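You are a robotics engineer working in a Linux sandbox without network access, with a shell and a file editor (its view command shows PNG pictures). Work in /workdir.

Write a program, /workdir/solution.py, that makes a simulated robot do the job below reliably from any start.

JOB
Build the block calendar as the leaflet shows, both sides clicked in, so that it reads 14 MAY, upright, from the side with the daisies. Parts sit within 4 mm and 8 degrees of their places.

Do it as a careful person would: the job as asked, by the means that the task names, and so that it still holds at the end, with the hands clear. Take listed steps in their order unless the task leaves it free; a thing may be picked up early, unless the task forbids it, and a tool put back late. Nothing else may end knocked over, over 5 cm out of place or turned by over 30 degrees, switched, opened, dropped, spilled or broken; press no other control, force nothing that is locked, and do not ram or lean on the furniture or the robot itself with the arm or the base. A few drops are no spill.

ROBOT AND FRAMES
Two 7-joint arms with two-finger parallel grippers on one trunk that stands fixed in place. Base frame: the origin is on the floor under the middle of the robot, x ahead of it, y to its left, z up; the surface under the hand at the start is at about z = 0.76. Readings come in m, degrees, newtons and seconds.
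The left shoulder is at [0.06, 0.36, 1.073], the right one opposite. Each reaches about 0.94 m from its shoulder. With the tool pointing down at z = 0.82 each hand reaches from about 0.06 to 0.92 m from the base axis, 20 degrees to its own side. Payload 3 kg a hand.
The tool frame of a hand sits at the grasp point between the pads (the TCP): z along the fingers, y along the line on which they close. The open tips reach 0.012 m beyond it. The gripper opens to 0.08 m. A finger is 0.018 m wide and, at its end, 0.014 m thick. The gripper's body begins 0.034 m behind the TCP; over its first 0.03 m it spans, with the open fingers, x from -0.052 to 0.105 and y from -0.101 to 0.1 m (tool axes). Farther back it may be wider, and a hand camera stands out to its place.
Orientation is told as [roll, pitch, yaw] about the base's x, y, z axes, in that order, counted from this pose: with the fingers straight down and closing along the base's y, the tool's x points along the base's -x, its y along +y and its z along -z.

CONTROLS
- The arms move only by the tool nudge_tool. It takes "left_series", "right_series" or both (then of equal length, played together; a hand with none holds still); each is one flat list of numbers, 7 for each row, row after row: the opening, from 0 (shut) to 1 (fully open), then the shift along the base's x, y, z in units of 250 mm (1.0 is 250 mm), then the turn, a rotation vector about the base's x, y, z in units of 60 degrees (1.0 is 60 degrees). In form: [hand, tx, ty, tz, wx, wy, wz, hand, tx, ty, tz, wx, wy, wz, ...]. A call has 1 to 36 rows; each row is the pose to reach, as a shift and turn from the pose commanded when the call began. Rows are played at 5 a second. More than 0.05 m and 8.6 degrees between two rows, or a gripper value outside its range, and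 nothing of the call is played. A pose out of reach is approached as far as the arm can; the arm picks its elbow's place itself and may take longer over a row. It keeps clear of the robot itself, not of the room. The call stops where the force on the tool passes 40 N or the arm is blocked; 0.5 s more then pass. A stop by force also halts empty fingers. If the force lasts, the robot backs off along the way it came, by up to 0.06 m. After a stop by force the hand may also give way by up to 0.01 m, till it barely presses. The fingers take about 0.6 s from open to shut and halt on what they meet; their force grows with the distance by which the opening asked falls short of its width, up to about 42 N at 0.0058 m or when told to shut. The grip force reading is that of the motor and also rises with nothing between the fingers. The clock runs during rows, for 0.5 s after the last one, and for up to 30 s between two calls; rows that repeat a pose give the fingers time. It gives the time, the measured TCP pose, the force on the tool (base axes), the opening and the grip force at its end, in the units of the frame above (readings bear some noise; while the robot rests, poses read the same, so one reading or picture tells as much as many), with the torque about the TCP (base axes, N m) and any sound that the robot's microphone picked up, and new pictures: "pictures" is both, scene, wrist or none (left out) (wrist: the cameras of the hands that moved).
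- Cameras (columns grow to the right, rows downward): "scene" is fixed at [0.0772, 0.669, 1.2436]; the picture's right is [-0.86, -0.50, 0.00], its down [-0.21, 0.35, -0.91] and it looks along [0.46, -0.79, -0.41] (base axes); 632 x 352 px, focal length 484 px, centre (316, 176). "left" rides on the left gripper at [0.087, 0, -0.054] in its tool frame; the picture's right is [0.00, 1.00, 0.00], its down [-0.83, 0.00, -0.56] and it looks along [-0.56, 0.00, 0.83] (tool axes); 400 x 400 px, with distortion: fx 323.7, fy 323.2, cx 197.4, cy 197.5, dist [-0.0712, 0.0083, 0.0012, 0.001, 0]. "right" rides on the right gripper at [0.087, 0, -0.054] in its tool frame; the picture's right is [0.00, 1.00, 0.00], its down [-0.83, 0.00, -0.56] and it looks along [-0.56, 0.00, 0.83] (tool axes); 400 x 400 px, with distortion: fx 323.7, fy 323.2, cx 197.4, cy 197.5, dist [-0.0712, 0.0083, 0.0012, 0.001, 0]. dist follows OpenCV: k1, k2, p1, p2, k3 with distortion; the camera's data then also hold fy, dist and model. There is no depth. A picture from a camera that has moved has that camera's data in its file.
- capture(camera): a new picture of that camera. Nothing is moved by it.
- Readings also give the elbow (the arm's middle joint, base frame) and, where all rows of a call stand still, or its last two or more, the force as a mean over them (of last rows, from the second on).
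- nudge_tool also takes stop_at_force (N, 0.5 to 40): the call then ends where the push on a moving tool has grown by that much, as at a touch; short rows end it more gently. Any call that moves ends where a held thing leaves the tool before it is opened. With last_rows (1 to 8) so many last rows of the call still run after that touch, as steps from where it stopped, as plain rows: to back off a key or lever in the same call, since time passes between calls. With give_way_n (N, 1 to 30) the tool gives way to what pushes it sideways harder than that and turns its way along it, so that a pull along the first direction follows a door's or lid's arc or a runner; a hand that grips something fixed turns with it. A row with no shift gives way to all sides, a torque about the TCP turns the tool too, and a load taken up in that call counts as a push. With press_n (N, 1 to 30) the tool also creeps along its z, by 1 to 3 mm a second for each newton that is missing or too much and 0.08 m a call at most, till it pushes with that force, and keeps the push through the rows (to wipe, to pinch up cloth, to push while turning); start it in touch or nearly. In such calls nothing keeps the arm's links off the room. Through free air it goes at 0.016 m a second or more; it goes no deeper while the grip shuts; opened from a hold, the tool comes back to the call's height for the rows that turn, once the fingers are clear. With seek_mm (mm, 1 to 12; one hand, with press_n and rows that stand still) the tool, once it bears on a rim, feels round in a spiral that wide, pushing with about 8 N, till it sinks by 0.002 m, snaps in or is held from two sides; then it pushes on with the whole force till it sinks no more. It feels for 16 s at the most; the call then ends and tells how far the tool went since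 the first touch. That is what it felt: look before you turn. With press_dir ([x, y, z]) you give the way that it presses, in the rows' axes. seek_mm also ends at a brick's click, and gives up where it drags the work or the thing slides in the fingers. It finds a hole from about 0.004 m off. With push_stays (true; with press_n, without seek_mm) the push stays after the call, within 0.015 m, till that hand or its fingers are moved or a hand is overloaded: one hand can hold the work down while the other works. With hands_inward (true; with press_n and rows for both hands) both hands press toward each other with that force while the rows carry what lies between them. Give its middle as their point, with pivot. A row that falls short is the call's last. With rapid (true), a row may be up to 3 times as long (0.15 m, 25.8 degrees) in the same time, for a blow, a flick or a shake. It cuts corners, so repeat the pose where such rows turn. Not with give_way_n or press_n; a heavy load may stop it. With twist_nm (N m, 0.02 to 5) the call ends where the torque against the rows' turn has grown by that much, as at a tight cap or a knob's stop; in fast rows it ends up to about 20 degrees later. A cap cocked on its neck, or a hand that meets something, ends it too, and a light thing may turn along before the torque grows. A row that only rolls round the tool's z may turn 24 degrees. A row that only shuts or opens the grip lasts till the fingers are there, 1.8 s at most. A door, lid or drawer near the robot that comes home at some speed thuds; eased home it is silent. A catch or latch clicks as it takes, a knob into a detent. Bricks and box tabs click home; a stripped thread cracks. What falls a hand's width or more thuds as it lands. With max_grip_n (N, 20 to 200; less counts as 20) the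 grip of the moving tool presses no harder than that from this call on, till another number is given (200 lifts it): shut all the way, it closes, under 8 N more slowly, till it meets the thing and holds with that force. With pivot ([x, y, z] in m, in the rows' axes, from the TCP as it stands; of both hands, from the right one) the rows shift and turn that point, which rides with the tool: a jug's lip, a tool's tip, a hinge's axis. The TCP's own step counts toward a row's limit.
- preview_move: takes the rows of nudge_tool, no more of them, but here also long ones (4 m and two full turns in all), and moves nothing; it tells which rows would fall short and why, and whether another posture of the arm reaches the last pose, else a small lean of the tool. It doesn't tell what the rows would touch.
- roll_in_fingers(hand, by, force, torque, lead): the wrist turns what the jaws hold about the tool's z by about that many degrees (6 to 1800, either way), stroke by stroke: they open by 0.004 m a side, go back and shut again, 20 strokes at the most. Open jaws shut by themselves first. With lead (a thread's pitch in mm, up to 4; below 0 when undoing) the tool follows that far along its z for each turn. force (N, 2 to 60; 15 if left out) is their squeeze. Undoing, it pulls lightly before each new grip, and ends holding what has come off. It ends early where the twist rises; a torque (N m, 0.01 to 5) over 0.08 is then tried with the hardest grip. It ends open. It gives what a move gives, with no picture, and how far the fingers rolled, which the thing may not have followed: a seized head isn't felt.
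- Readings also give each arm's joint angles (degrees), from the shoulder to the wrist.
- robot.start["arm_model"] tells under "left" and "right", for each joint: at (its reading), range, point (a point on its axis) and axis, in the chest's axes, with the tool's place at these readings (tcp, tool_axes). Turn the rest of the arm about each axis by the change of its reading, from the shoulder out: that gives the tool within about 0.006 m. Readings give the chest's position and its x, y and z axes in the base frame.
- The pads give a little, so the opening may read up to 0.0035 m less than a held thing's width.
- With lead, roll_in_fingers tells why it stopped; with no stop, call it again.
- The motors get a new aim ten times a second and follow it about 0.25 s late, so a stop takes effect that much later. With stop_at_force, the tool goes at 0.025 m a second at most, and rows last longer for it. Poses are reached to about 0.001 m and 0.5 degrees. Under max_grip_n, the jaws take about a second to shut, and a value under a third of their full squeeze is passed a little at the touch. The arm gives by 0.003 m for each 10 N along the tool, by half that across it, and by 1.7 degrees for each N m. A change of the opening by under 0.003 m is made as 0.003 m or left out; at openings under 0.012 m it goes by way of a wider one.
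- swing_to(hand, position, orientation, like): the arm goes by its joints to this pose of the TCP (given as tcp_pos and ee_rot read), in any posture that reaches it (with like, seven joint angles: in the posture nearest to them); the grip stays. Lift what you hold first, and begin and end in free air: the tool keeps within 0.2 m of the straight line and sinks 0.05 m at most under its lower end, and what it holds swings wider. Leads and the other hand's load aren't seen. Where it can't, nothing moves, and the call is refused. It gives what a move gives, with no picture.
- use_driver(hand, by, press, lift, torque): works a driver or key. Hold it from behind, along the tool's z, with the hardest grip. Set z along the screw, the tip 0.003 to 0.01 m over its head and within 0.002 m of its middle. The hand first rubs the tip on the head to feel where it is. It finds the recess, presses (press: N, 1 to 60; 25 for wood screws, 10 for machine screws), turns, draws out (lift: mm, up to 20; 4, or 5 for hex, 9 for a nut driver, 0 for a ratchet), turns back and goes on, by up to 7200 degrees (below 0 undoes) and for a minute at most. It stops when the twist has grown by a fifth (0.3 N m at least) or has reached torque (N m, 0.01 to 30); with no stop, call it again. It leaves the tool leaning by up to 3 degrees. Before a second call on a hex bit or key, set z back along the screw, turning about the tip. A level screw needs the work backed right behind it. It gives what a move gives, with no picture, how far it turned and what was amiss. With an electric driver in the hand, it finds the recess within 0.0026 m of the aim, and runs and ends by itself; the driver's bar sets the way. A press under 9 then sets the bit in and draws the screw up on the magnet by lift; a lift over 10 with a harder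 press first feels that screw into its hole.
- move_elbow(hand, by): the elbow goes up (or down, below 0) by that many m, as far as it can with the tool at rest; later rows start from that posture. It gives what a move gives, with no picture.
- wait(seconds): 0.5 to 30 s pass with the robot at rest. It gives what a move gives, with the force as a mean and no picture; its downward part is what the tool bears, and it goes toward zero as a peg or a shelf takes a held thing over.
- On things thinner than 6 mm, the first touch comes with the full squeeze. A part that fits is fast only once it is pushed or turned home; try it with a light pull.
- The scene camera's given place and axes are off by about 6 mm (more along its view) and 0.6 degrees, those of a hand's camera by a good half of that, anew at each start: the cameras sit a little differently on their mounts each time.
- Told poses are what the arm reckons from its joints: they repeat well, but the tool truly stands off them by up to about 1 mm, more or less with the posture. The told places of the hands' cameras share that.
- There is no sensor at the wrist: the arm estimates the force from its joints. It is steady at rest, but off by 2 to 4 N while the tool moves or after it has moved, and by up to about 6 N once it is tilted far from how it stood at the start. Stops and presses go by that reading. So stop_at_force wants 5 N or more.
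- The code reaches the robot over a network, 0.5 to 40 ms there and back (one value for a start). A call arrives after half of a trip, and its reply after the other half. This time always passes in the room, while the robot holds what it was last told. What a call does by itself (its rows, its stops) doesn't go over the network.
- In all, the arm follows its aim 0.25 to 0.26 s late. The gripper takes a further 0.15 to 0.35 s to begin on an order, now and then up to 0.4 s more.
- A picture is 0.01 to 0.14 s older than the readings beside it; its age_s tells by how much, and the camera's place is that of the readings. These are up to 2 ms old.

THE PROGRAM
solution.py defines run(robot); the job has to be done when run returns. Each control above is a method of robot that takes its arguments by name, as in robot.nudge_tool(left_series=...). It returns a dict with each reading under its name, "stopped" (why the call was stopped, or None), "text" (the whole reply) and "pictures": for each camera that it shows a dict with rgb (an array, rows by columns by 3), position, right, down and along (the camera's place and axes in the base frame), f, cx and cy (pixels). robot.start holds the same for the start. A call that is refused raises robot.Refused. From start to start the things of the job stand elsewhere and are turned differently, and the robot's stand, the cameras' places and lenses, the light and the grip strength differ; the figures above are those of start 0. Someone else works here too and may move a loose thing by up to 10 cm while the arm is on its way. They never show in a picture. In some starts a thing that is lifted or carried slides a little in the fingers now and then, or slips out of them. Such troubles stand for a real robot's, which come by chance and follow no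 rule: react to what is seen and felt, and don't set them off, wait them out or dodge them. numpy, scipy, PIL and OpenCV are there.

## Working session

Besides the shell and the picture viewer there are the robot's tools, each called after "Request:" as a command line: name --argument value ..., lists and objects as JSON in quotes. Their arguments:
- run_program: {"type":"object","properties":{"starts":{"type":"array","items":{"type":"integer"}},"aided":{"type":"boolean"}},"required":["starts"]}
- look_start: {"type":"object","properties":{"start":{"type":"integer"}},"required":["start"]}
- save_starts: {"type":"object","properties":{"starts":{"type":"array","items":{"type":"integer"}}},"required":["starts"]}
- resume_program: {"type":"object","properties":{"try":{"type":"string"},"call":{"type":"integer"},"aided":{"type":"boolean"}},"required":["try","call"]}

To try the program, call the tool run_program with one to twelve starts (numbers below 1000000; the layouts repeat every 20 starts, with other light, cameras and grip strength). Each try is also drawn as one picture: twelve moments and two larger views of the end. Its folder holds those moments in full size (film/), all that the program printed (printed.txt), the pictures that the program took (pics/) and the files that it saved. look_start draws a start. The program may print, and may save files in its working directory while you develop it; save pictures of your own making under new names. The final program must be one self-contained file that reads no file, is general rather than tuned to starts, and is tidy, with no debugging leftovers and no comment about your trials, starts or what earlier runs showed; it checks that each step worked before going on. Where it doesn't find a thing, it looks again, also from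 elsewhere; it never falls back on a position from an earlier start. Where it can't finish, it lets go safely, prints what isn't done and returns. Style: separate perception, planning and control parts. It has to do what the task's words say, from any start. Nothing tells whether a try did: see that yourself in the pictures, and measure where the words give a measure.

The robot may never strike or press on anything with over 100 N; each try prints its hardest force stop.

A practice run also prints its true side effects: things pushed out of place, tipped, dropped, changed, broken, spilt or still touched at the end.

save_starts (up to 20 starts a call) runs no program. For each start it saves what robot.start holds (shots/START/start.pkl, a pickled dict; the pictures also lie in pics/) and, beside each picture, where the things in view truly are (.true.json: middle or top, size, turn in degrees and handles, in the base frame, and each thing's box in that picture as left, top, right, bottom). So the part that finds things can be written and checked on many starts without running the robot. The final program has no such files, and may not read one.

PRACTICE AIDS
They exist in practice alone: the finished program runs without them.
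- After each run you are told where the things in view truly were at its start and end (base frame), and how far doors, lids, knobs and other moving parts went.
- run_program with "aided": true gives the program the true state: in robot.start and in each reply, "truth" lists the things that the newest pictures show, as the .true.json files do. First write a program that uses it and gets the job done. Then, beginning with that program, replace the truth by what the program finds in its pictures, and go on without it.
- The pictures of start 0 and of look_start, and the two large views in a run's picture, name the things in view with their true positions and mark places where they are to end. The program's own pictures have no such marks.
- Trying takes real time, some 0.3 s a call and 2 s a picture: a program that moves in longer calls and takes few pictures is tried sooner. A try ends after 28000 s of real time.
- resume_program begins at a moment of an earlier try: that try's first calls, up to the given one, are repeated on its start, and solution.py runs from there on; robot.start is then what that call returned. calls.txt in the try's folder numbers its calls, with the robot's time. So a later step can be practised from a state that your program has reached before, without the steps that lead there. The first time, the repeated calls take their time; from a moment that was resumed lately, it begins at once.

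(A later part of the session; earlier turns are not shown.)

Request:
run_program --starts '[267,268,269,270,271,272,273,274,275,276,277,278]'

```text
start 267: the program ran to its end; ended at 557 s after 271 calls; force stops 0; side effects: none; picture: runs/060_start267/film.png
truly, at the start (base frame, m): green month bar middle [0.634, 0.042, 0.772], turned -47.0 degrees; orange month bar middle [0.766, -0.2, 0.772], turned -177.0 degrees; yellow month bar middle [0.661, -0.303, 0.772], turned 75.0 degrees; pink date cube middle [0.637, 0.12, 0.785], turned 136.0 degrees; blue date cube middle [0.681, 0.243, 0.785], turned -177.0 degrees; calendar roof middle [0.641, -0.18, 0.771], turned 59.0 degrees; calendar side middle [0.765, 0.183, 0.809], turned -90.0 degrees; calendar side middle [0.765, 0.137, 0.809], turned -90.0 degrees; calendar plinth middle [0.727, -0.04, 0.78], turned -90.0 degrees; teal work board middle [0.695, -0.04, 0.77], turned -90.0 degrees; calendar leaflet middle [0.926, -0.041, 0.893], turned -90.0 degrees; box lid middle [0.92, -0.41, 0.857], turned -90.0 degrees
truly, at the end (base frame, m): yellow month bar middle [0.729, -0.041, 0.788], turned -89.0 degrees; pink date cube middle [0.741, -0.021, 0.813], turned -89.0 degrees; blue date cube middle [0.741, -0.061, 0.813], turned -89.0 degrees; calendar roof middle [0.741, -0.041, 0.842], turned 91.0 degrees; calendar side middle [0.74, 0.002, 0.811], turned -89.0 degrees; calendar side middle [0.742, -0.084, 0.811], turned -89.0 degrees
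truly, parts that move: lemon print bag clip lever turns from 0 (shut) to 20 (open) degrees: -0 at the start, -0 to -0 on the way, -0 at the end; top right drawer cabinet drawer slides from 0 (shut) to 315 (open) mm: 0 at the start, 0 to 0 on the way, 0 at the end; grey floral bag clip lever turns from 0 (shut) to 20 (open) degrees: -0 at the start, -0 to -0 on the way, -0 at the end; biscuit clip lever turns from 0 (shut) to 16 (open) degrees: -0 at the start, -0 to -0 on the way, -0 at the end; second right drawer cabinet drawer slides from 0 (shut) to 315 (open) mm: 0 at the start, 0 to 0 on the way, 0 at the end; third right drawer cabinet drawer slides from 0 (shut) to 315 (open) mm: 0 at the start, 0 to 0 on the way, 0 at the end
The right side is in its place.
The left side is in its place.
The green bar is in its place.
The orange bar is in its place.
The yellow bar is in its place.
The pink cube is in its place.
The blue cube is in its place.
The roof is in its place.
The calendar is built and reads 14 MAY.

start 268: the program ran to its end; ended at 625 s after 321 calls; force stops 0; side effects: none; picture: runs/060_start268/film.png
truly, at the start (base frame, m): green month bar middle [0.652, -0.359, 0.772], turned 111.0 degrees; orange month bar middle [0.788, -0.332, 0.772], turned 110.0 degrees; yellow month bar middle [0.724, -0.333, 0.772], turned -56.0 degrees; pink date cube middle [0.801, -0.221, 0.785], turned 139.0 degrees; blue date cube middle [0.742, 0.212, 0.785], turned 90.0 degrees; calendar roof middle [0.672, -0.105, 0.771], turned 97.0 degrees; calendar side middle [0.815, 0.133, 0.809], turned -90.0 degrees; calendar side middle [0.815, 0.087, 0.809], turned -90.0 degrees; teal work board middle [0.745, -0.09, 0.77], turned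 -90.0 degrees; calendar plinth middle [0.777, -0.09, 0.78], turned -90.0 degrees
truly, at the end (base frame, m): yellow month bar middle [0.775, -0.092, 0.788], turned -91.0 degrees; pink date cube middle [0.788, -0.072, 0.813], turned -91.0 degrees; blue date cube middle [0.787, -0.111, 0.813], turned -91.0 degrees; calendar roof middle [0.788, -0.092, 0.842], turned 89.0 degrees; calendar side middle [0.788, -0.049, 0.811], turned -90.0 degrees; calendar side middle [0.786, -0.134, 0.811], turned -91.0 degrees
truly, parts that move: lemon print bag clip lever turns from 0 (shut) to 20 (open) degrees: -0 at the start, -0 to -0 on the way, -0 at the end; label maker print key slides from 0 (shut) to 2 (open) mm: -0 at the start, -0 to -0 on the way, -0 at the end; top right drawer cabinet drawer slides from 0 (shut) to 315 (open) mm: 0 at the start, 0 to 0 on the way, 0 at the end; grey floral bag clip lever turns from 0 (shut) to 20 (open) degrees: -0 at the start, -0 to -0 on the way, -0 at the end; second right drawer cabinet drawer slides from 0 (shut) to 315 (open) mm: 0 at the start, 0 to 0 on the way, 0 at the end; tie-dye memo pad cover turns from 0 (shut) to 190 (open) degrees: -0 at the start, -0 to -0 on the way, -0 at the end; crystal pen top turns from 0 (shut) to 180 (open) degrees: -0 at the start, -0 to -0 on the way, -0 at the end; embosser lever turns from -22 (shut) to 2 (open) degrees: -22 at the start, -22 to -22 on the way, -22 at the end
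The right side is in its place.
The left side is in its place.
The green bar is in its place.
The orange bar is in its place.
The yellow bar is in its place.
The pink cube is in its place.
The blue cube is in its place.
The roof is in its place.
The calendar is built and reads 14 MAY.

start 269: the program ran to its end; ended at 585 s after 291 calls; force stops 0; side effects: none; picture: runs/060_start269/film.png
truly, at the start (base frame, m): green month bar middle [0.702, -0.273, 0.772], turned -150.0 degrees; orange month bar middle [0.744, -0.129, 0.772], turned 80.0 degrees; yellow month bar middle [0.613, -0.211, 0.772], turned -72.0 degrees; pink date cube middle [0.589, -0.098, 0.785], turned -3.0 degrees; blue date cube middle [0.7, 0.259, 0.785], turned 96.0 degrees; calendar roof middle [0.674, -0.174, 0.771], turned 89.0 degrees; calendar side middle [0.715, 0.183, 0.809], turned -90.0 degrees; calendar side middle [0.715, 0.137, 0.809], turned -90.0 degrees; teal work board middle [0.645, -0.04, 0.77], turned -90.0 degrees; calendar plinth middle [0.677, -0.04, 0.78], turned -90.0 degrees; box lid middle [0.87, -0.41, 0.857], turned -90.0 degrees; calendar leaflet middle [0.876, -0.041, 0.893], turned -90.0 degrees; gift box middle [0.87, -0.41, 0.808], turned -90.0 degrees; blue card offcut middle [0.91, -0.271, 0.76], turned -28.0 degrees
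truly, at the end (base frame, m): green month bar middle [0.697, -0.041, 0.788], turned -90.0 degrees; orange month bar middle [0.684, -0.041, 0.788], turned 90.0 degrees; yellow month bar middle [0.672, -0.041, 0.788], turned -90.0 degrees; pink date cube middle [0.684, -0.021, 0.813], turned -90.0 degrees; blue date cube middle [0.684, -0.06, 0.813], turned -90.0 degrees; calendar roof middle [0.684, -0.041, 0.842], turned 90.0 degrees; calendar side middle [0.684, 0.002, 0.811], turned -90.0 degrees; calendar side middle [0.684, -0.083, 0.811], turned -90.0 degrees
truly, parts that move: lemon print bag clip lever turns from 0 (shut) to 20 (open) degrees: -0 at the start, -0 to -0 on the way, -0 at the end; label maker print key slides from 0 (shut) to 2 (open) mm: -0 at the start, -0 to -0 on the way, -0 at the end; top right drawer cabinet drawer slides from 0 (shut) to 315 (open) mm: 0 at the start, 0 to 0 on the way, 0 at the end; grey floral bag clip lever turns from 0 (shut) to 20 (open) degrees: -0 at the start, -0 to -0 on the way, -0 at the end; embosser lever turns from -22 (shut) to 2 (open) degrees: -22 at the start, -22 to -22 on the way, -22 at the end; second right drawer cabinet drawer slides from 0 (shut) to 315 (open) mm: 0 at the start, 0 to 0 on the way, 0 at the end
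The right side is in its place.
The left side is in its place.
The green bar is in its place.
The orange bar is in its place.
The yellow bar is in its place.
The pink cube is in its place.
The blue cube is in its place.
The roof is in its place.
The calendar is built and reads 14 MAY.

start 270: the program ran to its end; ended at 513 s after 264 calls; force stops 0; side effects: none; picture: runs/060_start270/film.png
truly, at the start (base frame, m): green month bar middle [0.695, -0.359, 0.772], turned -56.0 degrees; orange month bar middle [0.59, -0.115, 0.772], turned -93.0 degrees; yellow month bar middle [0.717, -0.249, 0.772], turned -153.0 degrees; pink date cube middle [0.59, 0.049, 0.785], turned -73.0 degrees; blue date cube middle [0.646, -0.069, 0.785], turned 151.0 degrees; calendar roof middle [0.609, -0.277, 0.771], turned 105.0 degrees; calendar side middle [0.765, 0.133, 0.809], turned -90.0 degrees; calendar side middle [0.765, 0.087, 0.809], turned -90.0 degrees; teal work board middle [0.695, -0.09, 0.77], turned -90.0 degrees; calendar plinth middle [0.727, -0.09, 0.78], turned -90.0 degrees; long marker cap middle [0.921, 0.232, 0.775], turned 83.0 degrees; lemon print bag clip lever middle [0.927, 0.332, 0.781], turned to -0.0 degrees (shut 0.0, open 20.0); lemon print bag clip middle [0.93, 0.333, 0.775], turned -69.0 degrees; lilac crystal pen middle [0.955, 0.248, 0.774], turned 85.0 degrees; grey floral bag clip lever middle [0.92, 0.368, 0.781], turned to -0.0 degrees (shut 0.0, open 20.0); white pencil middle [0.975, 0.237, 0.774], turned 83.0 degrees
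truly, at the end (base frame, m): green month bar middle [0.753, -0.092, 0.788], turned -89.0 degrees; orange month bar middle [0.741, -0.092, 0.788], turned -89.0 degrees; yellow month bar middle [0.728, -0.092, 0.788], turned -89.0 degrees; pink date cube middle [0.74, -0.073, 0.813], turned -89.0 degrees; blue date cube middle [0.74, -0.112, 0.813], turned -89.0 degrees; calendar roof middle [0.74, -0.092, 0.842], turned 90.0 degrees; calendar side middle [0.74, -0.049, 0.811], turned -89.0 degrees; calendar side middle [0.741, -0.135, 0.811], turned -89.0 degrees
truly, parts that move: lemon print bag clip lever turns from 0 (shut) to 20 (open) degrees: -0 at the start, -0 to -0 on the way, -0 at the end; grey floral bag clip lever turns from 0 (shut) to 20 (open) degrees: -0 at the start, -0 to -0 on the way, -0 at the end; top right drawer cabinet drawer slides from 0 (shut) to 315 (open) mm: 0 at the start, 0 to 0 on the way, 0 at the end; biscuit clip lever turns from 0 (shut) to 16 (open) degrees: -0 at the start, -0 to -0 on the way, -0 at the end; embosser lever turns from -22 (shut) to 2 (open) degrees: -22 at the start, -22 to -22 on the way, -22 at the end; second right drawer cabinet drawer slides from 0 (shut) to 315 (open) mm: 0 at the start, 0 to 0 on the way, 0 at the end; third right drawer cabinet drawer slides from 0 (shut) to 315 (open) mm: 0 at the start, 0 to 0 on the way, 0 at the end
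The right side is in its place.
The left side is in its place.
The green bar is in its place.
The orange bar is in its place.
The yellow bar is in its place.
The pink cube is in its place.
The blue cube is in its place.
The roof is in its place.
The calendar is built and reads 14 MAY.

start 271: the program ran to its end; ended at 550 s after 273 calls; force stops 0; side effects: none; picture: runs/060_start271/film.png
truly, at the start (base frame, m): green month bar middle [0.489, -0.289, 0.772], turned 38.0 degrees; orange month bar middle [0.595, -0.246, 0.772], turned -105.0 degrees; yellow month bar middle [0.555, -0.178, 0.772], turned -168.0 degrees; pink date cube middle [0.544, 0.237, 0.785], turned 60.0 degrees; blue date cube middle [0.466, 0.07, 0.785], turned 126.0 degrees; calendar roof middle [0.47, -0.09, 0.771], turned -90.0 degrees; calendar side middle [0.615, 0.183, 0.809], turned -90.0 degrees; calendar side middle [0.615, 0.137, 0.809], turned -90.0 degrees; calendar plinth middle [0.577, -0.04, 0.78], turned -90.0 degrees; calendar leaflet middle [0.776, -0.041, 0.893], turned -90.0 degrees; teal work board middle [0.545, -0.04, 0.77], turned -90.0 degrees; box lid middle [0.77, -0.41, 0.857], turned -90.0 degrees; lilac crystal pen middle [0.805, 0.298, 0.774], turned 85.0 degrees; white pencil middle [0.825, 0.287, 0.774], turned 83.0 degrees; black twin marker middle [0.836, 0.274, 0.775], turned 83.0 degrees; lemon print bag clip lever middle [0.778, 0.382, 0.781], turned to -0.0 degrees (shut 0.0, open 20.0)
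truly, at the end (base frame, m): yellow month bar middle [0.578, -0.041, 0.788], turned -91.0 degrees; pink date cube middle [0.591, -0.021, 0.813], turned -91.0 degrees; blue date cube middle [0.59, -0.06, 0.813], turned -91.0 degrees; calendar roof middle [0.59, -0.042, 0.842], turned -91.0 degrees; calendar side middle [0.591, 0.002, 0.811], turned -91.0 degrees; calendar side middle [0.589, -0.084, 0.811], turned -91.0 degrees; box lid middle [0.77, -0.41, 0.857], turned -90.0 degrees; floral pocket mirror middle [0.741, 0.505, 0.765], turned -130.0 degrees; gift box middle [0.77, -0.41, 0.808], turned -90.0 degrees
truly, parts that move: lemon print bag clip lever turns from 0 (shut) to 20 (open) degrees: -0 at the start, -0 to -0 on the way, -0 at the end; top right drawer cabinet drawer slides from 0 (shut) to 315 (open) mm: 0 at the start, 0 to 0 on the way, 0 at the end; embosser lever turns from -22 (shut) to 2 (open) degrees: -22 at the start, -22 to -22 on the way, -22 at the end; grey floral bag clip lever turns from 0 (shut) to 20 (open) degrees: -0 at the start, -0 to -0 on the way, -0 at the end; correction tape supply reel turns from 0 (shut) to 360 (open) degrees: -0 at the start, -0 to -0 on the way, -0 at the end; crystal pen top turns from 0 (shut) to 180 (open) degrees: -0 at the start, -0 to -0 on the way, -0 at the end
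The right side is in its place.
The left side is in its place.
The green bar is in its place.
The orange bar is in its place.
The yellow bar is in its place.
The pink cube is in its place.
The blue cube is in its place.
The roof is in its place.
The calendar is built and reads 14 MAY.

start 272: the program ran to its end; ended at 565 s after 281 calls; force stops 0; side effects: none; picture: runs/060_start272/film.png
truly, at the start (base frame, m): green month bar middle [0.795, -0.183, 0.766], turned -88.0 degrees; orange month bar middle [0.56, 0.129, 0.772], turned 113.0 degrees; yellow month bar middle [0.668, -0.03, 0.772], turned -42.0 degrees; pink date cube middle [0.608, 0.367, 0.785], turned -92.0 degrees; blue date cube middle [0.703, 0.205, 0.785], turned -111.0 degrees; calendar roof middle [0.579, -0.19, 0.771], turned 98.0 degrees; calendar side middle [0.715, 0.333, 0.809], turned -90.0 degrees; calendar side middle [0.715, 0.287, 0.809], turned -90.0 degrees; box lid middle [0.87, -0.26, 0.857], turned -90.0 degrees; teal work board middle [0.645, 0.11, 0.77], turned -90.0 degrees; gift box middle [0.87, -0.26, 0.808], turned -90.0 degrees; calendar plinth middle [0.677, 0.11, 0.78], turned -90.0 degrees; blue card offcut middle [0.91, -0.121, 0.76], turned -28.0 degrees; calendar leaflet middle [0.876, 0.109, 0.893], turned -90.0 degrees
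truly, at the end (base frame, m): yellow month bar middle [0.677, 0.109, 0.788], turned -88.0 degrees; pink date cube middle [0.689, 0.129, 0.813], turned -88.0 degrees; blue date cube middle [0.691, 0.09, 0.813], turned -88.0 degrees; calendar roof middle [0.69, 0.11, 0.842], turned 91.0 degrees; calendar side middle [0.688, 0.153, 0.811], turned -89.0 degrees; calendar side middle [0.691, 0.067, 0.811], turned -88.0 degrees
truly, parts that move: lemon print bag clip lever turns from 0 (shut) to 20 (open) degrees: -0 at the start, -0 to -0 on the way, -0 at the end; top right drawer cabinet drawer slides from 0 (shut) to 315 (open) mm: 0 at the start, 0 to 0 on the way, 0 at the end; embosser lever turns from -22 (shut) to 2 (open) degrees: -22 at the start, -22 to -22 on the way, -22 at the end; second right drawer cabinet drawer slides from 0 (shut) to 315 (open) mm: 0 at the start, 0 to 0 on the way, 0 at the end; grey floral bag clip lever turns from 0 (shut) to 20 (open) degrees: -0 at the start, -0 to -0 on the way, -0 at the end; biscuit clip lever turns from 0 (shut) to 16 (open) degrees: -0 at the start, -0 to -0 on the way, -0 at the end
The right side is in its place.
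The left side is in its place.
The green bar is in its place.
The orange bar is in its place.
The yellow bar is in its place.
The pink cube is in its place.
The blue cube is in its place.
The roof is in its place.
The calendar is built and reads 14 MAY.

start 273: the program ran to its end; ended at 572 s after 273 calls; force stops 0; side effects: none; picture: runs/060_start273/film.png
truly, at the start (base frame, m): green month bar middle [0.63, -0.26, 0.772], turned -105.0 degrees; orange month bar middle [0.668, -0.004, 0.772], turned -13.0 degrees; yellow month bar middle [0.779, -0.228, 0.772], turned 21.0 degrees; pink date cube middle [0.633, 0.068, 0.785], turned -89.0 degrees; blue date cube middle [0.733, 0.149, 0.785], turned -89.0 degrees; calendar roof middle [0.67, -0.09, 0.771], turned -90.0 degrees; calendar side middle [0.815, 0.183, 0.809], turned -90.0 degrees; calendar side middle [0.815, 0.137, 0.809], turned -90.0 degrees; calendar plinth middle [0.777, -0.04, 0.78], turned -90.0 degrees; teal work board middle [0.745, -0.04, 0.77], turned -90.0 degrees
truly, at the end (base frame, m): yellow month bar middle [0.775, -0.042, 0.788], turned -90.0 degrees; pink date cube middle [0.787, -0.022, 0.813], turned -90.0 degrees; blue date cube middle [0.787, -0.062, 0.813], turned -90.0 degrees; calendar roof middle [0.787, -0.042, 0.842], turned -91.0 degrees; calendar side middle [0.787, 0.001, 0.811], turned -90.0 degrees; calendar side middle [0.787, -0.085, 0.811], turned -90.0 degrees
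truly, parts that move: lemon print bag clip lever turns from 0 (shut) to 20 (open) degrees: -0 at the start, -0 to -0 on the way, -0 at the end; top right drawer cabinet drawer slides from 0 (shut) to 315 (open) mm: 0 at the start, 0 to 0 on the way, 0 at the end; second right drawer cabinet drawer slides from 0 (shut) to 315 (open) mm: 0 at the start, 0 to 0 on the way, 0 at the end; embosser lever turns from -22 (shut) to 2 (open) degrees: -22 at the start, -22 to -22 on the way, -22 at the end; label maker print key slides from 0 (shut) to 2 (open) mm: -0 at the start, -0 to -0 on the way, -0 at the end
The right side is in its place.
The left side is in its place.
The green bar is in its place.
The orange bar is in its place.
The yellow bar is in its place.
The pink cube is in its place.
The blue cube is in its place.
Trying again: the roof had to be slid free.
The roof is in its place.
The calendar is built and reads 14 MAY.

start 274: the program ran to its end; ended at 534 s after 265 calls; force stops 0; side effects: none; picture: runs/060_start274/film.png
truly, at the start (base frame, m): green month bar middle [0.615, -0.264, 0.772], turned 175.0 degrees; orange month bar middle [0.608, -0.145, 0.772], turned 32.0 degrees; yellow month bar middle [0.505, -0.277, 0.772], turned -140.0 degrees; pink date cube middle [0.461, 0.279, 0.785], turned 161.0 degrees; blue date cube middle [0.582, 0.12, 0.785], turned 81.0 degrees; calendar roof middle [0.478, -0.079, 0.771], turned 68.0 degrees; calendar side middle [0.615, 0.233, 0.809], turned -90.0 degrees; calendar side middle [0.615, 0.187, 0.809], turned -90.0 degrees; long marker cap middle [0.771, 0.332, 0.775], turned 83.0 degrees; calendar leaflet middle [0.776, 0.009, 0.893], turned -90.0 degrees; calendar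 plinth middle [0.577, 0.01, 0.78], turned -90.0 degrees; teal work board middle [0.545, 0.01, 0.77], turned -90.0 degrees; lilac crystal pen middle [0.805, 0.348, 0.774], turned 85.0 degrees; white pencil middle [0.825, 0.337, 0.774], turned 83.0 degrees; box lid middle [0.77, -0.36, 0.857], turned -90.0 degrees; lemon print bag clip lever middle [0.777, 0.432, 0.781], turned to -0.0 degrees (shut 0.0, open 20.0)
truly, at the end (base frame, m): yellow month bar middle [0.578, 0.01, 0.788], turned -90.0 degrees; pink date cube middle [0.59, 0.029, 0.813], turned -90.0 degrees; blue date cube middle [0.59, -0.01, 0.813], turned -90.0 degrees; calendar roof middle [0.59, 0.01, 0.842], turned 90.0 degrees; calendar side middle [0.589, 0.052, 0.811], turned -89.0 degrees; calendar side middle [0.59, -0.033, 0.811], turned -90.0 degrees; box lid middle [0.77, -0.36, 0.857], turned -90.0 degrees
truly, parts that move: lemon print bag clip lever turns from 0 (shut) to 20 (open) degrees: -0 at the start, -0 to -0 on the way, -0 at the end; top right drawer cabinet drawer slides from 0 (shut) to 315 (open) mm: 0 at the start, 0 to 0 on the way, 0 at the end; biscuit clip lever turns from 0 (shut) to 16 (open) degrees: -0 at the start, -0 to -0 on the way, -0 at the end; second right drawer cabinet drawer slides from 0 (shut) to 315 (open) mm: 0 at the start, 0 to 0 on the way, 0 at the end; embosser lever turns from -22 (shut) to 2 (open) degrees: -22 at the start, -22 to -22 on the way, -22 at the end
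The right side is in its place.
The left side is in its place.
Trying again: the green bar slipped out of the fingers.
The green bar is in its place.
The orange bar is in its place.
The yellow bar is in its place.
The pink cube is in its place.
The blue cube is in its place.
The roof is in its place.
The calendar is built and reads 14 MAY.

start 275: the program ran to its end; ended at 535 s after 272 calls; force stops 0; side effects: none; picture: runs/060_start275/film.png
truly, at the start (base frame, m): green month bar middle [0.533, -0.161, 0.772], turned 61.0 degrees; orange month bar middle [0.545, -0.03, 0.772], turned 18.0 degrees; yellow month bar middle [0.418, 0.025, 0.772], turned -93.0 degrees; pink date cube middle [0.562, 0.266, 0.785], turned 90.0 degrees; blue date cube middle [0.475, 0.252, 0.785], turned 122.0 degrees; calendar roof middle [0.47, 0.06, 0.771], turned -90.0 degrees; calendar side middle [0.615, 0.333, 0.809], turned -90.0 degrees; calendar side middle [0.615, 0.287, 0.809], turned -90.0 degrees; box lid middle [0.77, -0.26, 0.857], turned -90.0 degrees; calendar plinth middle [0.577, 0.11, 0.78], turned -90.0 degrees; gift box middle [0.77, -0.26, 0.808], turned -90.0 degrees; teal work board middle [0.545, 0.11, 0.77], turned -90.0 degrees; calendar leaflet middle [0.776, 0.109, 0.893], turned -90.0 degrees; blue card offcut middle [0.81, -0.12, 0.76], turned -28.0 degrees; long marker cap middle [0.771, 0.432, 0.775], turned 83.0 degrees; lilac crystal pen middle [0.805, 0.448, 0.774], turned 85.0 degrees
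truly, at the end (base frame, m): yellow month bar middle [0.576, 0.112, 0.788], turned -91.0 degrees; pink date cube middle [0.589, 0.13, 0.813], turned -91.0 degrees; blue date cube middle [0.589, 0.091, 0.813], turned -91.0 degrees; calendar roof middle [0.589, 0.111, 0.842], turned -91.0 degrees; calendar side middle [0.588, 0.068, 0.811], turned -91.0 degrees; lemon print bag clip lever middle [0.777, 0.532, 0.781], turned to -0.0 degrees (shut 0.0, open 20.0)
truly, parts that move: embosser lever turns from -22 (shut) to 2 (open) degrees: -22 at the start, -22 to -22 on the way, -22 at the end; lemon print bag clip lever turns from 0 (shut) to 20 (open) degrees: -0 at the start, -0 to -0 on the way, -0 at the end; biscuit clip lever turns from 0 (shut) to 16 (open) degrees: -0 at the start, -0 to -0 on the way, -0 at the end; top right drawer cabinet drawer slides from 0 (shut) to 315 (open) mm: 0 at the start, 0 to 0 on the way, 0 at the end; second right drawer cabinet drawer slides from 0 (shut) to 315 (open) mm: 0 at the start, 0 to 0 on the way, 0 at the end; third right drawer cabinet drawer slides from 0 (shut) to 315 (open) mm: 0 at the start, 0 to 0 on the way, 0 at the end
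The right side is in its place.
The left side is in its place.
Trying again: the fingers didn't close on the green bar.
The green bar is in its place.
The orange bar is in its place.
The yellow bar is in its place.
The pink cube is in its place.
The blue cube is in its place.
The roof is in its place.
The calendar is built and reads 14 MAY.

start 276: the program ran to its end; ended at 509 s after 257 calls; force stops 0; side effects: none; picture: runs/060_start276/film.png
truly, at the start (base frame, m): green month bar middle [0.447, -0.179, 0.772], turned -81.0 degrees; orange month bar middle [0.512, 0.017, 0.772], turned 100.0 degrees; yellow month bar middle [0.579, -0.195, 0.772], turned 135.0 degrees; pink date cube middle [0.557, 0.392, 0.785], turned -43.0 degrees; blue date cube middle [0.585, -0.01, 0.785], turned 130.0 degrees; calendar roof middle [0.47, 0.134, 0.771], turned -127.0 degrees; calendar side middle [0.615, 0.333, 0.809], turned -90.0 degrees; calendar side middle [0.615, 0.287, 0.809], turned -90.0 degrees; calendar leaflet middle [0.776, 0.109, 0.893], turned -90.0 degrees; calendar plinth middle [0.577, 0.11, 0.78], turned -90.0 degrees; teal work board middle [0.545, 0.11, 0.77], turned -90.0 degrees; box lid middle [0.77, -0.26, 0.857], turned -90.0 degrees; long marker cap middle [0.771, 0.432, 0.775], turned 83.0 degrees; white pencil middle [0.825, 0.437, 0.774], turned 83.0 degrees; flower sticky note pad middle [0.884, 0.362, 0.772], turned -90.0 degrees; lilac crystal pen middle [0.805, 0.448, 0.774], turned 85.0 degrees
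truly, at the end (base frame, m): green month bar middle [0.604, 0.109, 0.788], turned -90.0 degrees; orange month bar middle [0.591, 0.109, 0.788], turned 90.0 degrees; yellow month bar middle [0.579, 0.108, 0.788], turned -90.0 degrees; pink date cube middle [0.59, 0.128, 0.813], turned -90.0 degrees; blue date cube middle [0.591, 0.09, 0.813], turned -90.0 degrees; calendar roof middle [0.591, 0.109, 0.842], turned -90.0 degrees; calendar side middle [0.591, 0.152, 0.811], turned -90.0 degrees; calendar side middle [0.591, 0.066, 0.811], turned -90.0 degrees; lemon print bag clip lever middle [0.778, 0.532, 0.781], turned to -0.0 degrees (shut 0.0, open 20.0)
truly, parts that move: lemon print bag clip lever turns from 0 (shut) to 20 (open) degrees: -0 at the start, -0 to -0 on the way, -0 at the end; biscuit clip lever turns from 0 (shut) to 16 (open) degrees: -0 at the start, -0 to -0 on the way, -0 at the end; top right drawer cabinet drawer slides from 0 (shut) to 315 (open) mm: 0 at the start, 0 to 0 on the way, 0 at the end; embosser lever turns from -22 (shut) to 2 (open) degrees: -22 at the start, -22 to -22 on the way, -22 at the end; second right drawer cabinet drawer slides from 0 (shut) to 315 (open) mm: 0 at the start, 0 to 0 on the way, 0 at the end
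The right side is in its place.
The left side is in its place.
The green bar is in its place.
The orange bar is in its place.
The yellow bar is in its place.
The pink cube is in its place.
The blue cube is in its place.
The roof is in its place.
The calendar is built and reads 14 MAY.

start 277: the program ran to its end; ended at 505 s after 253 calls; force stops 0; side effects: none; picture: runs/060_start277/film.png
truly, at the start (base frame, m): green month bar middle [0.463, -0.151, 0.772], turned -116.0 degrees; orange month bar middle [0.614, -0.03, 0.772], turned 46.0 degrees; yellow month bar middle [0.612, -0.196, 0.772], turned -162.0 degrees; pink date cube middle [0.442, 0.254, 0.785], turned -12.0 degrees; blue date cube middle [0.462, 0.366, 0.785], turned 40.0 degrees; calendar roof middle [0.47, 0.06, 0.771], turned -90.0 degrees; calendar side middle [0.615, 0.333, 0.809], turned -90.0 degrees; calendar side middle [0.615, 0.287, 0.809], turned -90.0 degrees; calendar plinth middle [0.577, 0.11, 0.78], turned -90.0 degrees; teal work board middle [0.545, 0.11, 0.77], turned -90.0 degrees; calendar leaflet middle [0.776, 0.109, 0.893], turned -90.0 degrees; box lid middle [0.77, -0.26, 0.857], turned -90.0 degrees; long marker cap middle [0.771, 0.432, 0.775], turned 83.0 degrees; gift box middle [0.77, -0.26, 0.808], turned -90.0 degrees; blue card offcut middle [0.81, -0.12, 0.76], turned -28.0 degrees
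truly, at the end (base frame, m): orange month bar middle [0.589, 0.108, 0.788], turned 90.0 degrees; yellow month bar middle [0.576, 0.108, 0.788], turned -90.0 degrees; pink date cube middle [0.588, 0.128, 0.813], turned -90.0 degrees; blue date cube middle [0.589, 0.089, 0.813], turned -90.0 degrees; calendar roof middle [0.588, 0.108, 0.842], turned -90.0 degrees; calendar side middle [0.588, 0.151, 0.811], turned -90.0 degrees; calendar side middle [0.588, 0.066, 0.811], turned -90.0 degrees
truly, parts that move: lemon print bag clip lever turns from 0 (shut) to 20 (open) degrees: -0 at the start, -0 to -0 on the way, -0 at the end; top right drawer cabinet drawer slides from 0 (shut) to 315 (open) mm: 0 at the start, 0 to 0 on the way, 0 at the end; second right drawer cabinet drawer slides from 0 (shut) to 315 (open) mm: 0 at the start, 0 to 0 on the way, 0 at the end
The right side is in its place.
The left side is in its place.
The green bar is in its place.
The orange bar is in its place.
The yellow bar is in its place.
The pink cube is in its place.
The blue cube is in its place.
The roof is in its place.
The calendar is built and reads 14 MAY.

start 278: the program ran to its end; ended at 664 s after 338 calls; force stops 0; side effects: none; picture: runs/060_start278/film.png
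truly, at the start (base frame, m): green month bar middle [0.602, -0.037, 0.772], turned 31.0 degrees; orange month bar middle [0.759, -0.068, 0.772], turned 94.0 degrees; yellow month bar middle [0.691, -0.169, 0.772], turned 15.0 degrees; pink date cube middle [0.569, 0.329, 0.785], turned 161.0 degrees; blue date cube middle [0.714, -0.034, 0.785], turned -165.0 degrees; calendar roof middle [0.6, 0.196, 0.771], turned -28.0 degrees; calendar side middle [0.715, 0.283, 0.809], turned -90.0 degrees; calendar side middle [0.715, 0.237, 0.809], turned -90.0 degrees; calendar plinth middle [0.677, 0.06, 0.78], turned -90.0 degrees; teal work board middle [0.645, 0.06, 0.77], turned -90.0 degrees; calendar leaflet middle [0.876, 0.059, 0.893], turned -90.0 degrees; box lid middle [0.87, -0.31, 0.857], turned -90.0 degrees; gift box middle [0.87, -0.31, 0.808], turned -90.0 degrees; long marker cap middle [0.871, 0.382, 0.775], turned 83.0 degrees
truly, at the end (base frame, m): yellow month bar middle [0.678, 0.056, 0.788], turned -88.0 degrees; pink date cube middle [0.689, 0.077, 0.813], turned -88.0 degrees; blue date cube middle [0.691, 0.038, 0.813], turned -88.0 degrees; calendar roof middle [0.69, 0.057, 0.842], turned -88.0 degrees; calendar side middle [0.688, 0.1, 0.811], turned -88.0 degrees; calendar side middle [0.691, 0.014, 0.811], turned -88.0 degrees
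truly, parts that move: lemon print bag clip lever turns from 0 (shut) to 20 (open) degrees: -0 at the start, -0 to -0 on the way, -0 at the end; top right drawer cabinet drawer slides from 0 (shut) to 315 (open) mm: 0 at the start, 0 to 0 on the way, 0 at the end; embosser lever turns from -22 (shut) to 2 (open) degrees: -22 at the start, -22 to -22 on the way, -22 at the end; second right drawer cabinet drawer slides from 0 (shut) to 315 (open) mm: 0 at the start, 0 to 0 on the way, 0 at the end; biscuit clip lever turns from 0 (shut) to 16 (open) degrees: -0 at the start, -0 to -0 on the way, -0 at the end; grey floral bag clip lever turns from 0 (shut) to 20 (open) degrees: -0 at the start, -0 to -0 on the way, -0 at the end; label maker print key slides from 0 (shut) to 2 (open) mm: -0 at the start, -0 to -0 on the way, -0 at the end
The right side is in its place.
The left side is in its place.
The green bar is in its place.
The orange bar is in its place.
The yellow bar is in its place.
The pink cube is in its place.
The blue cube is in its place.
The roof is in its place.
The calendar is built and reads 14 MAY.
```

View /workdir/runs/060_start275/film.png

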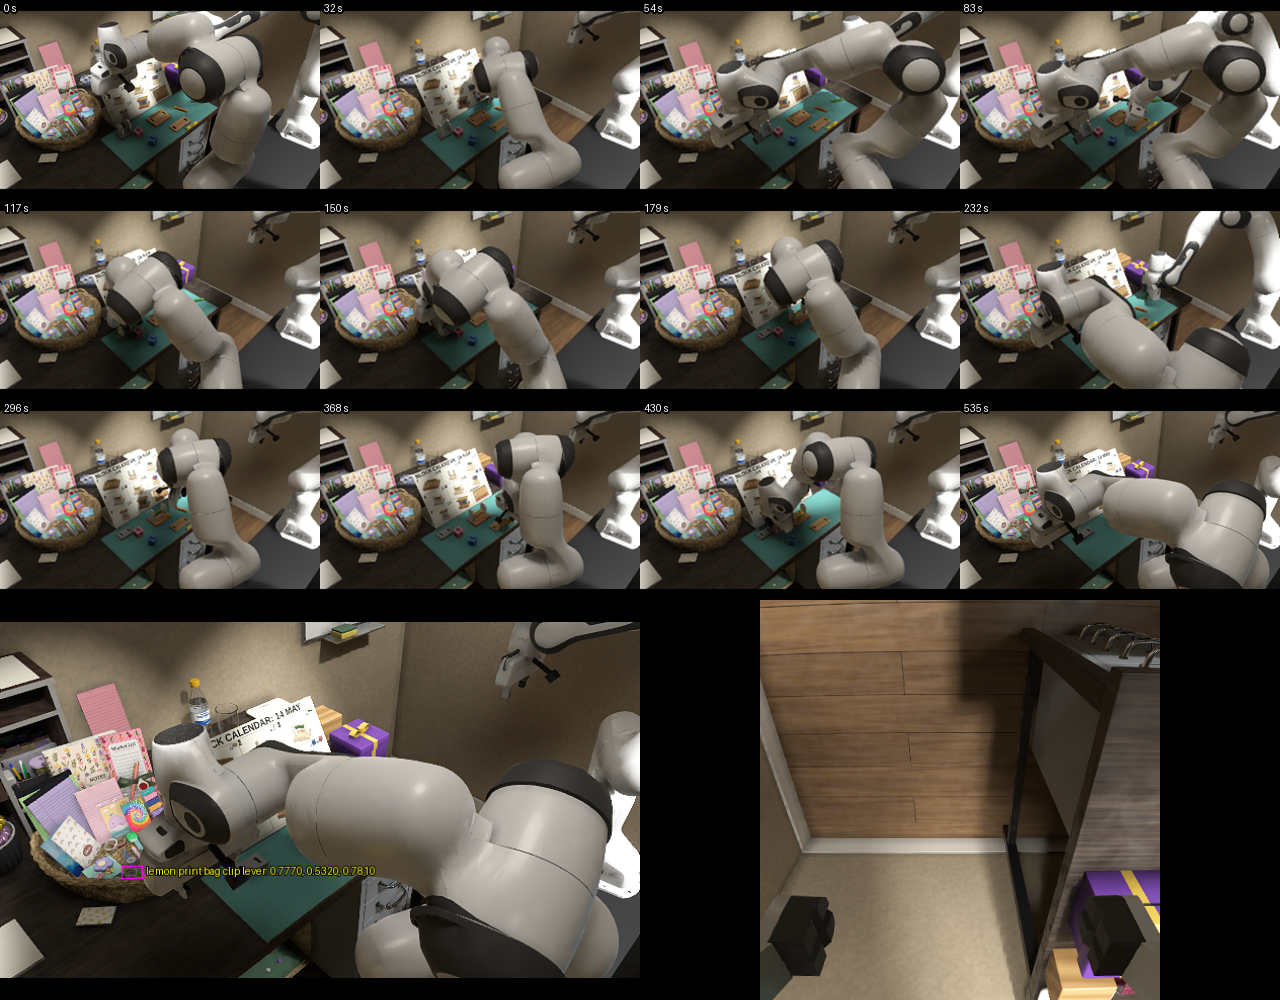

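```bash
cd /workdir && ls runs/060_start275 runs/060_start275/film; ls runs/060_start275/pics | tail -8; cat runs/060_start275/printed.txt; tail -8 runs/060_start275/calls.txt | cut -c1-250; cat dev/pp.py
```

```text
runs/060_start275:
calls.txt
film
film.png
pics
printed.txt
solution.py

runs/060_start275/film:
00_0s.png
01_32s.png
02_54s.png
03_83s.png
04_117s.png
05_150s.png
06_179s.png
07_232s.png
08_296s.png
09_368s.png
10_430s.png
11_535s.png
293_right.json
293_right.png
302_right.json
302_right.png
309_right.json
309_right.png
311_right.json
311_right.png
The right side is in its place.
The left side is in its place.
Trying again: the fingers didn't close on the green bar.
The green bar is in its place.
The orange bar is in its place.
The yellow bar is in its place.
The pink cube is in its place.
The blue cube is in its place.
The roof is in its place.
The calendar is built and reads 14 MAY.
265 521.5 s nudge_tool
266 524.4 s nudge_tool
267 525.5 s nudge_tool
268 526.5 s nudge_tool
269 526.5 s capture
270 530.2 s nudge_tool
271 530.2 s capture
272 534.9 s nudge_tool
import sys,glob,cv2,numpy as np
run=glob.glob('/workdir/runs/'+sys.argv[1])[0]; ims=[]
for a in sys.argv[2:]:
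    f=glob.glob('%s/pics/%03d_*.png'%(run,int(a)))[0]; im=cv2.imread(f)
    im=np.uint8(255*(im/255.)**.7); cv2.putText(im,a,(5,20),0,.7,(255,255,255),2); ims.append(im)
while len(ims)%3 and len(ims)>3: ims.append(ims[0]*0)
cv2.imwrite('/workdir/dev/m.png',np.vstack([np.hstack(ims[i:i+3]) for i in range(0,len(ims),3)]))
```

```bash
cd /workdir && cat > dev/last.py <<'EOF'
import sys,glob,cv2,numpy as np
ims=[]
for run in sorted(glob.glob('/workdir/runs/'+sys.argv[1])):
    f=sorted(glob.glob(run+'/pics/*.png'))[-1]; im=cv2.imread(f)
    im=np.uint8(255*(im/255.)**.75); im=im[30:330,30:370]
    im=cv2.resize(im,None,fx=1.15,fy=1.15,interpolation=cv2.INTER_CUBIC)
    cv2.putText(im,run[-3:],(5,20),0,.7,(255,255,255),2); ims.append(im)
while len(ims)%4: ims.append(ims[0]*0)
cv2.imwrite('/workdir/dev/m.png',np.vstack([np.hstack(ims[i:i+4]) for i in range(0,len(ims),4)]))
EOF
python3 dev/last.py '060_*'; cmp solution.py runs/060_start275/solution.py && echo same; rm -rf /tmp/src_ctx13_a; cp -r src /tmp/src_ctx13_a; cp solution.py /tmp/solution_060.py
```

```text
same
```

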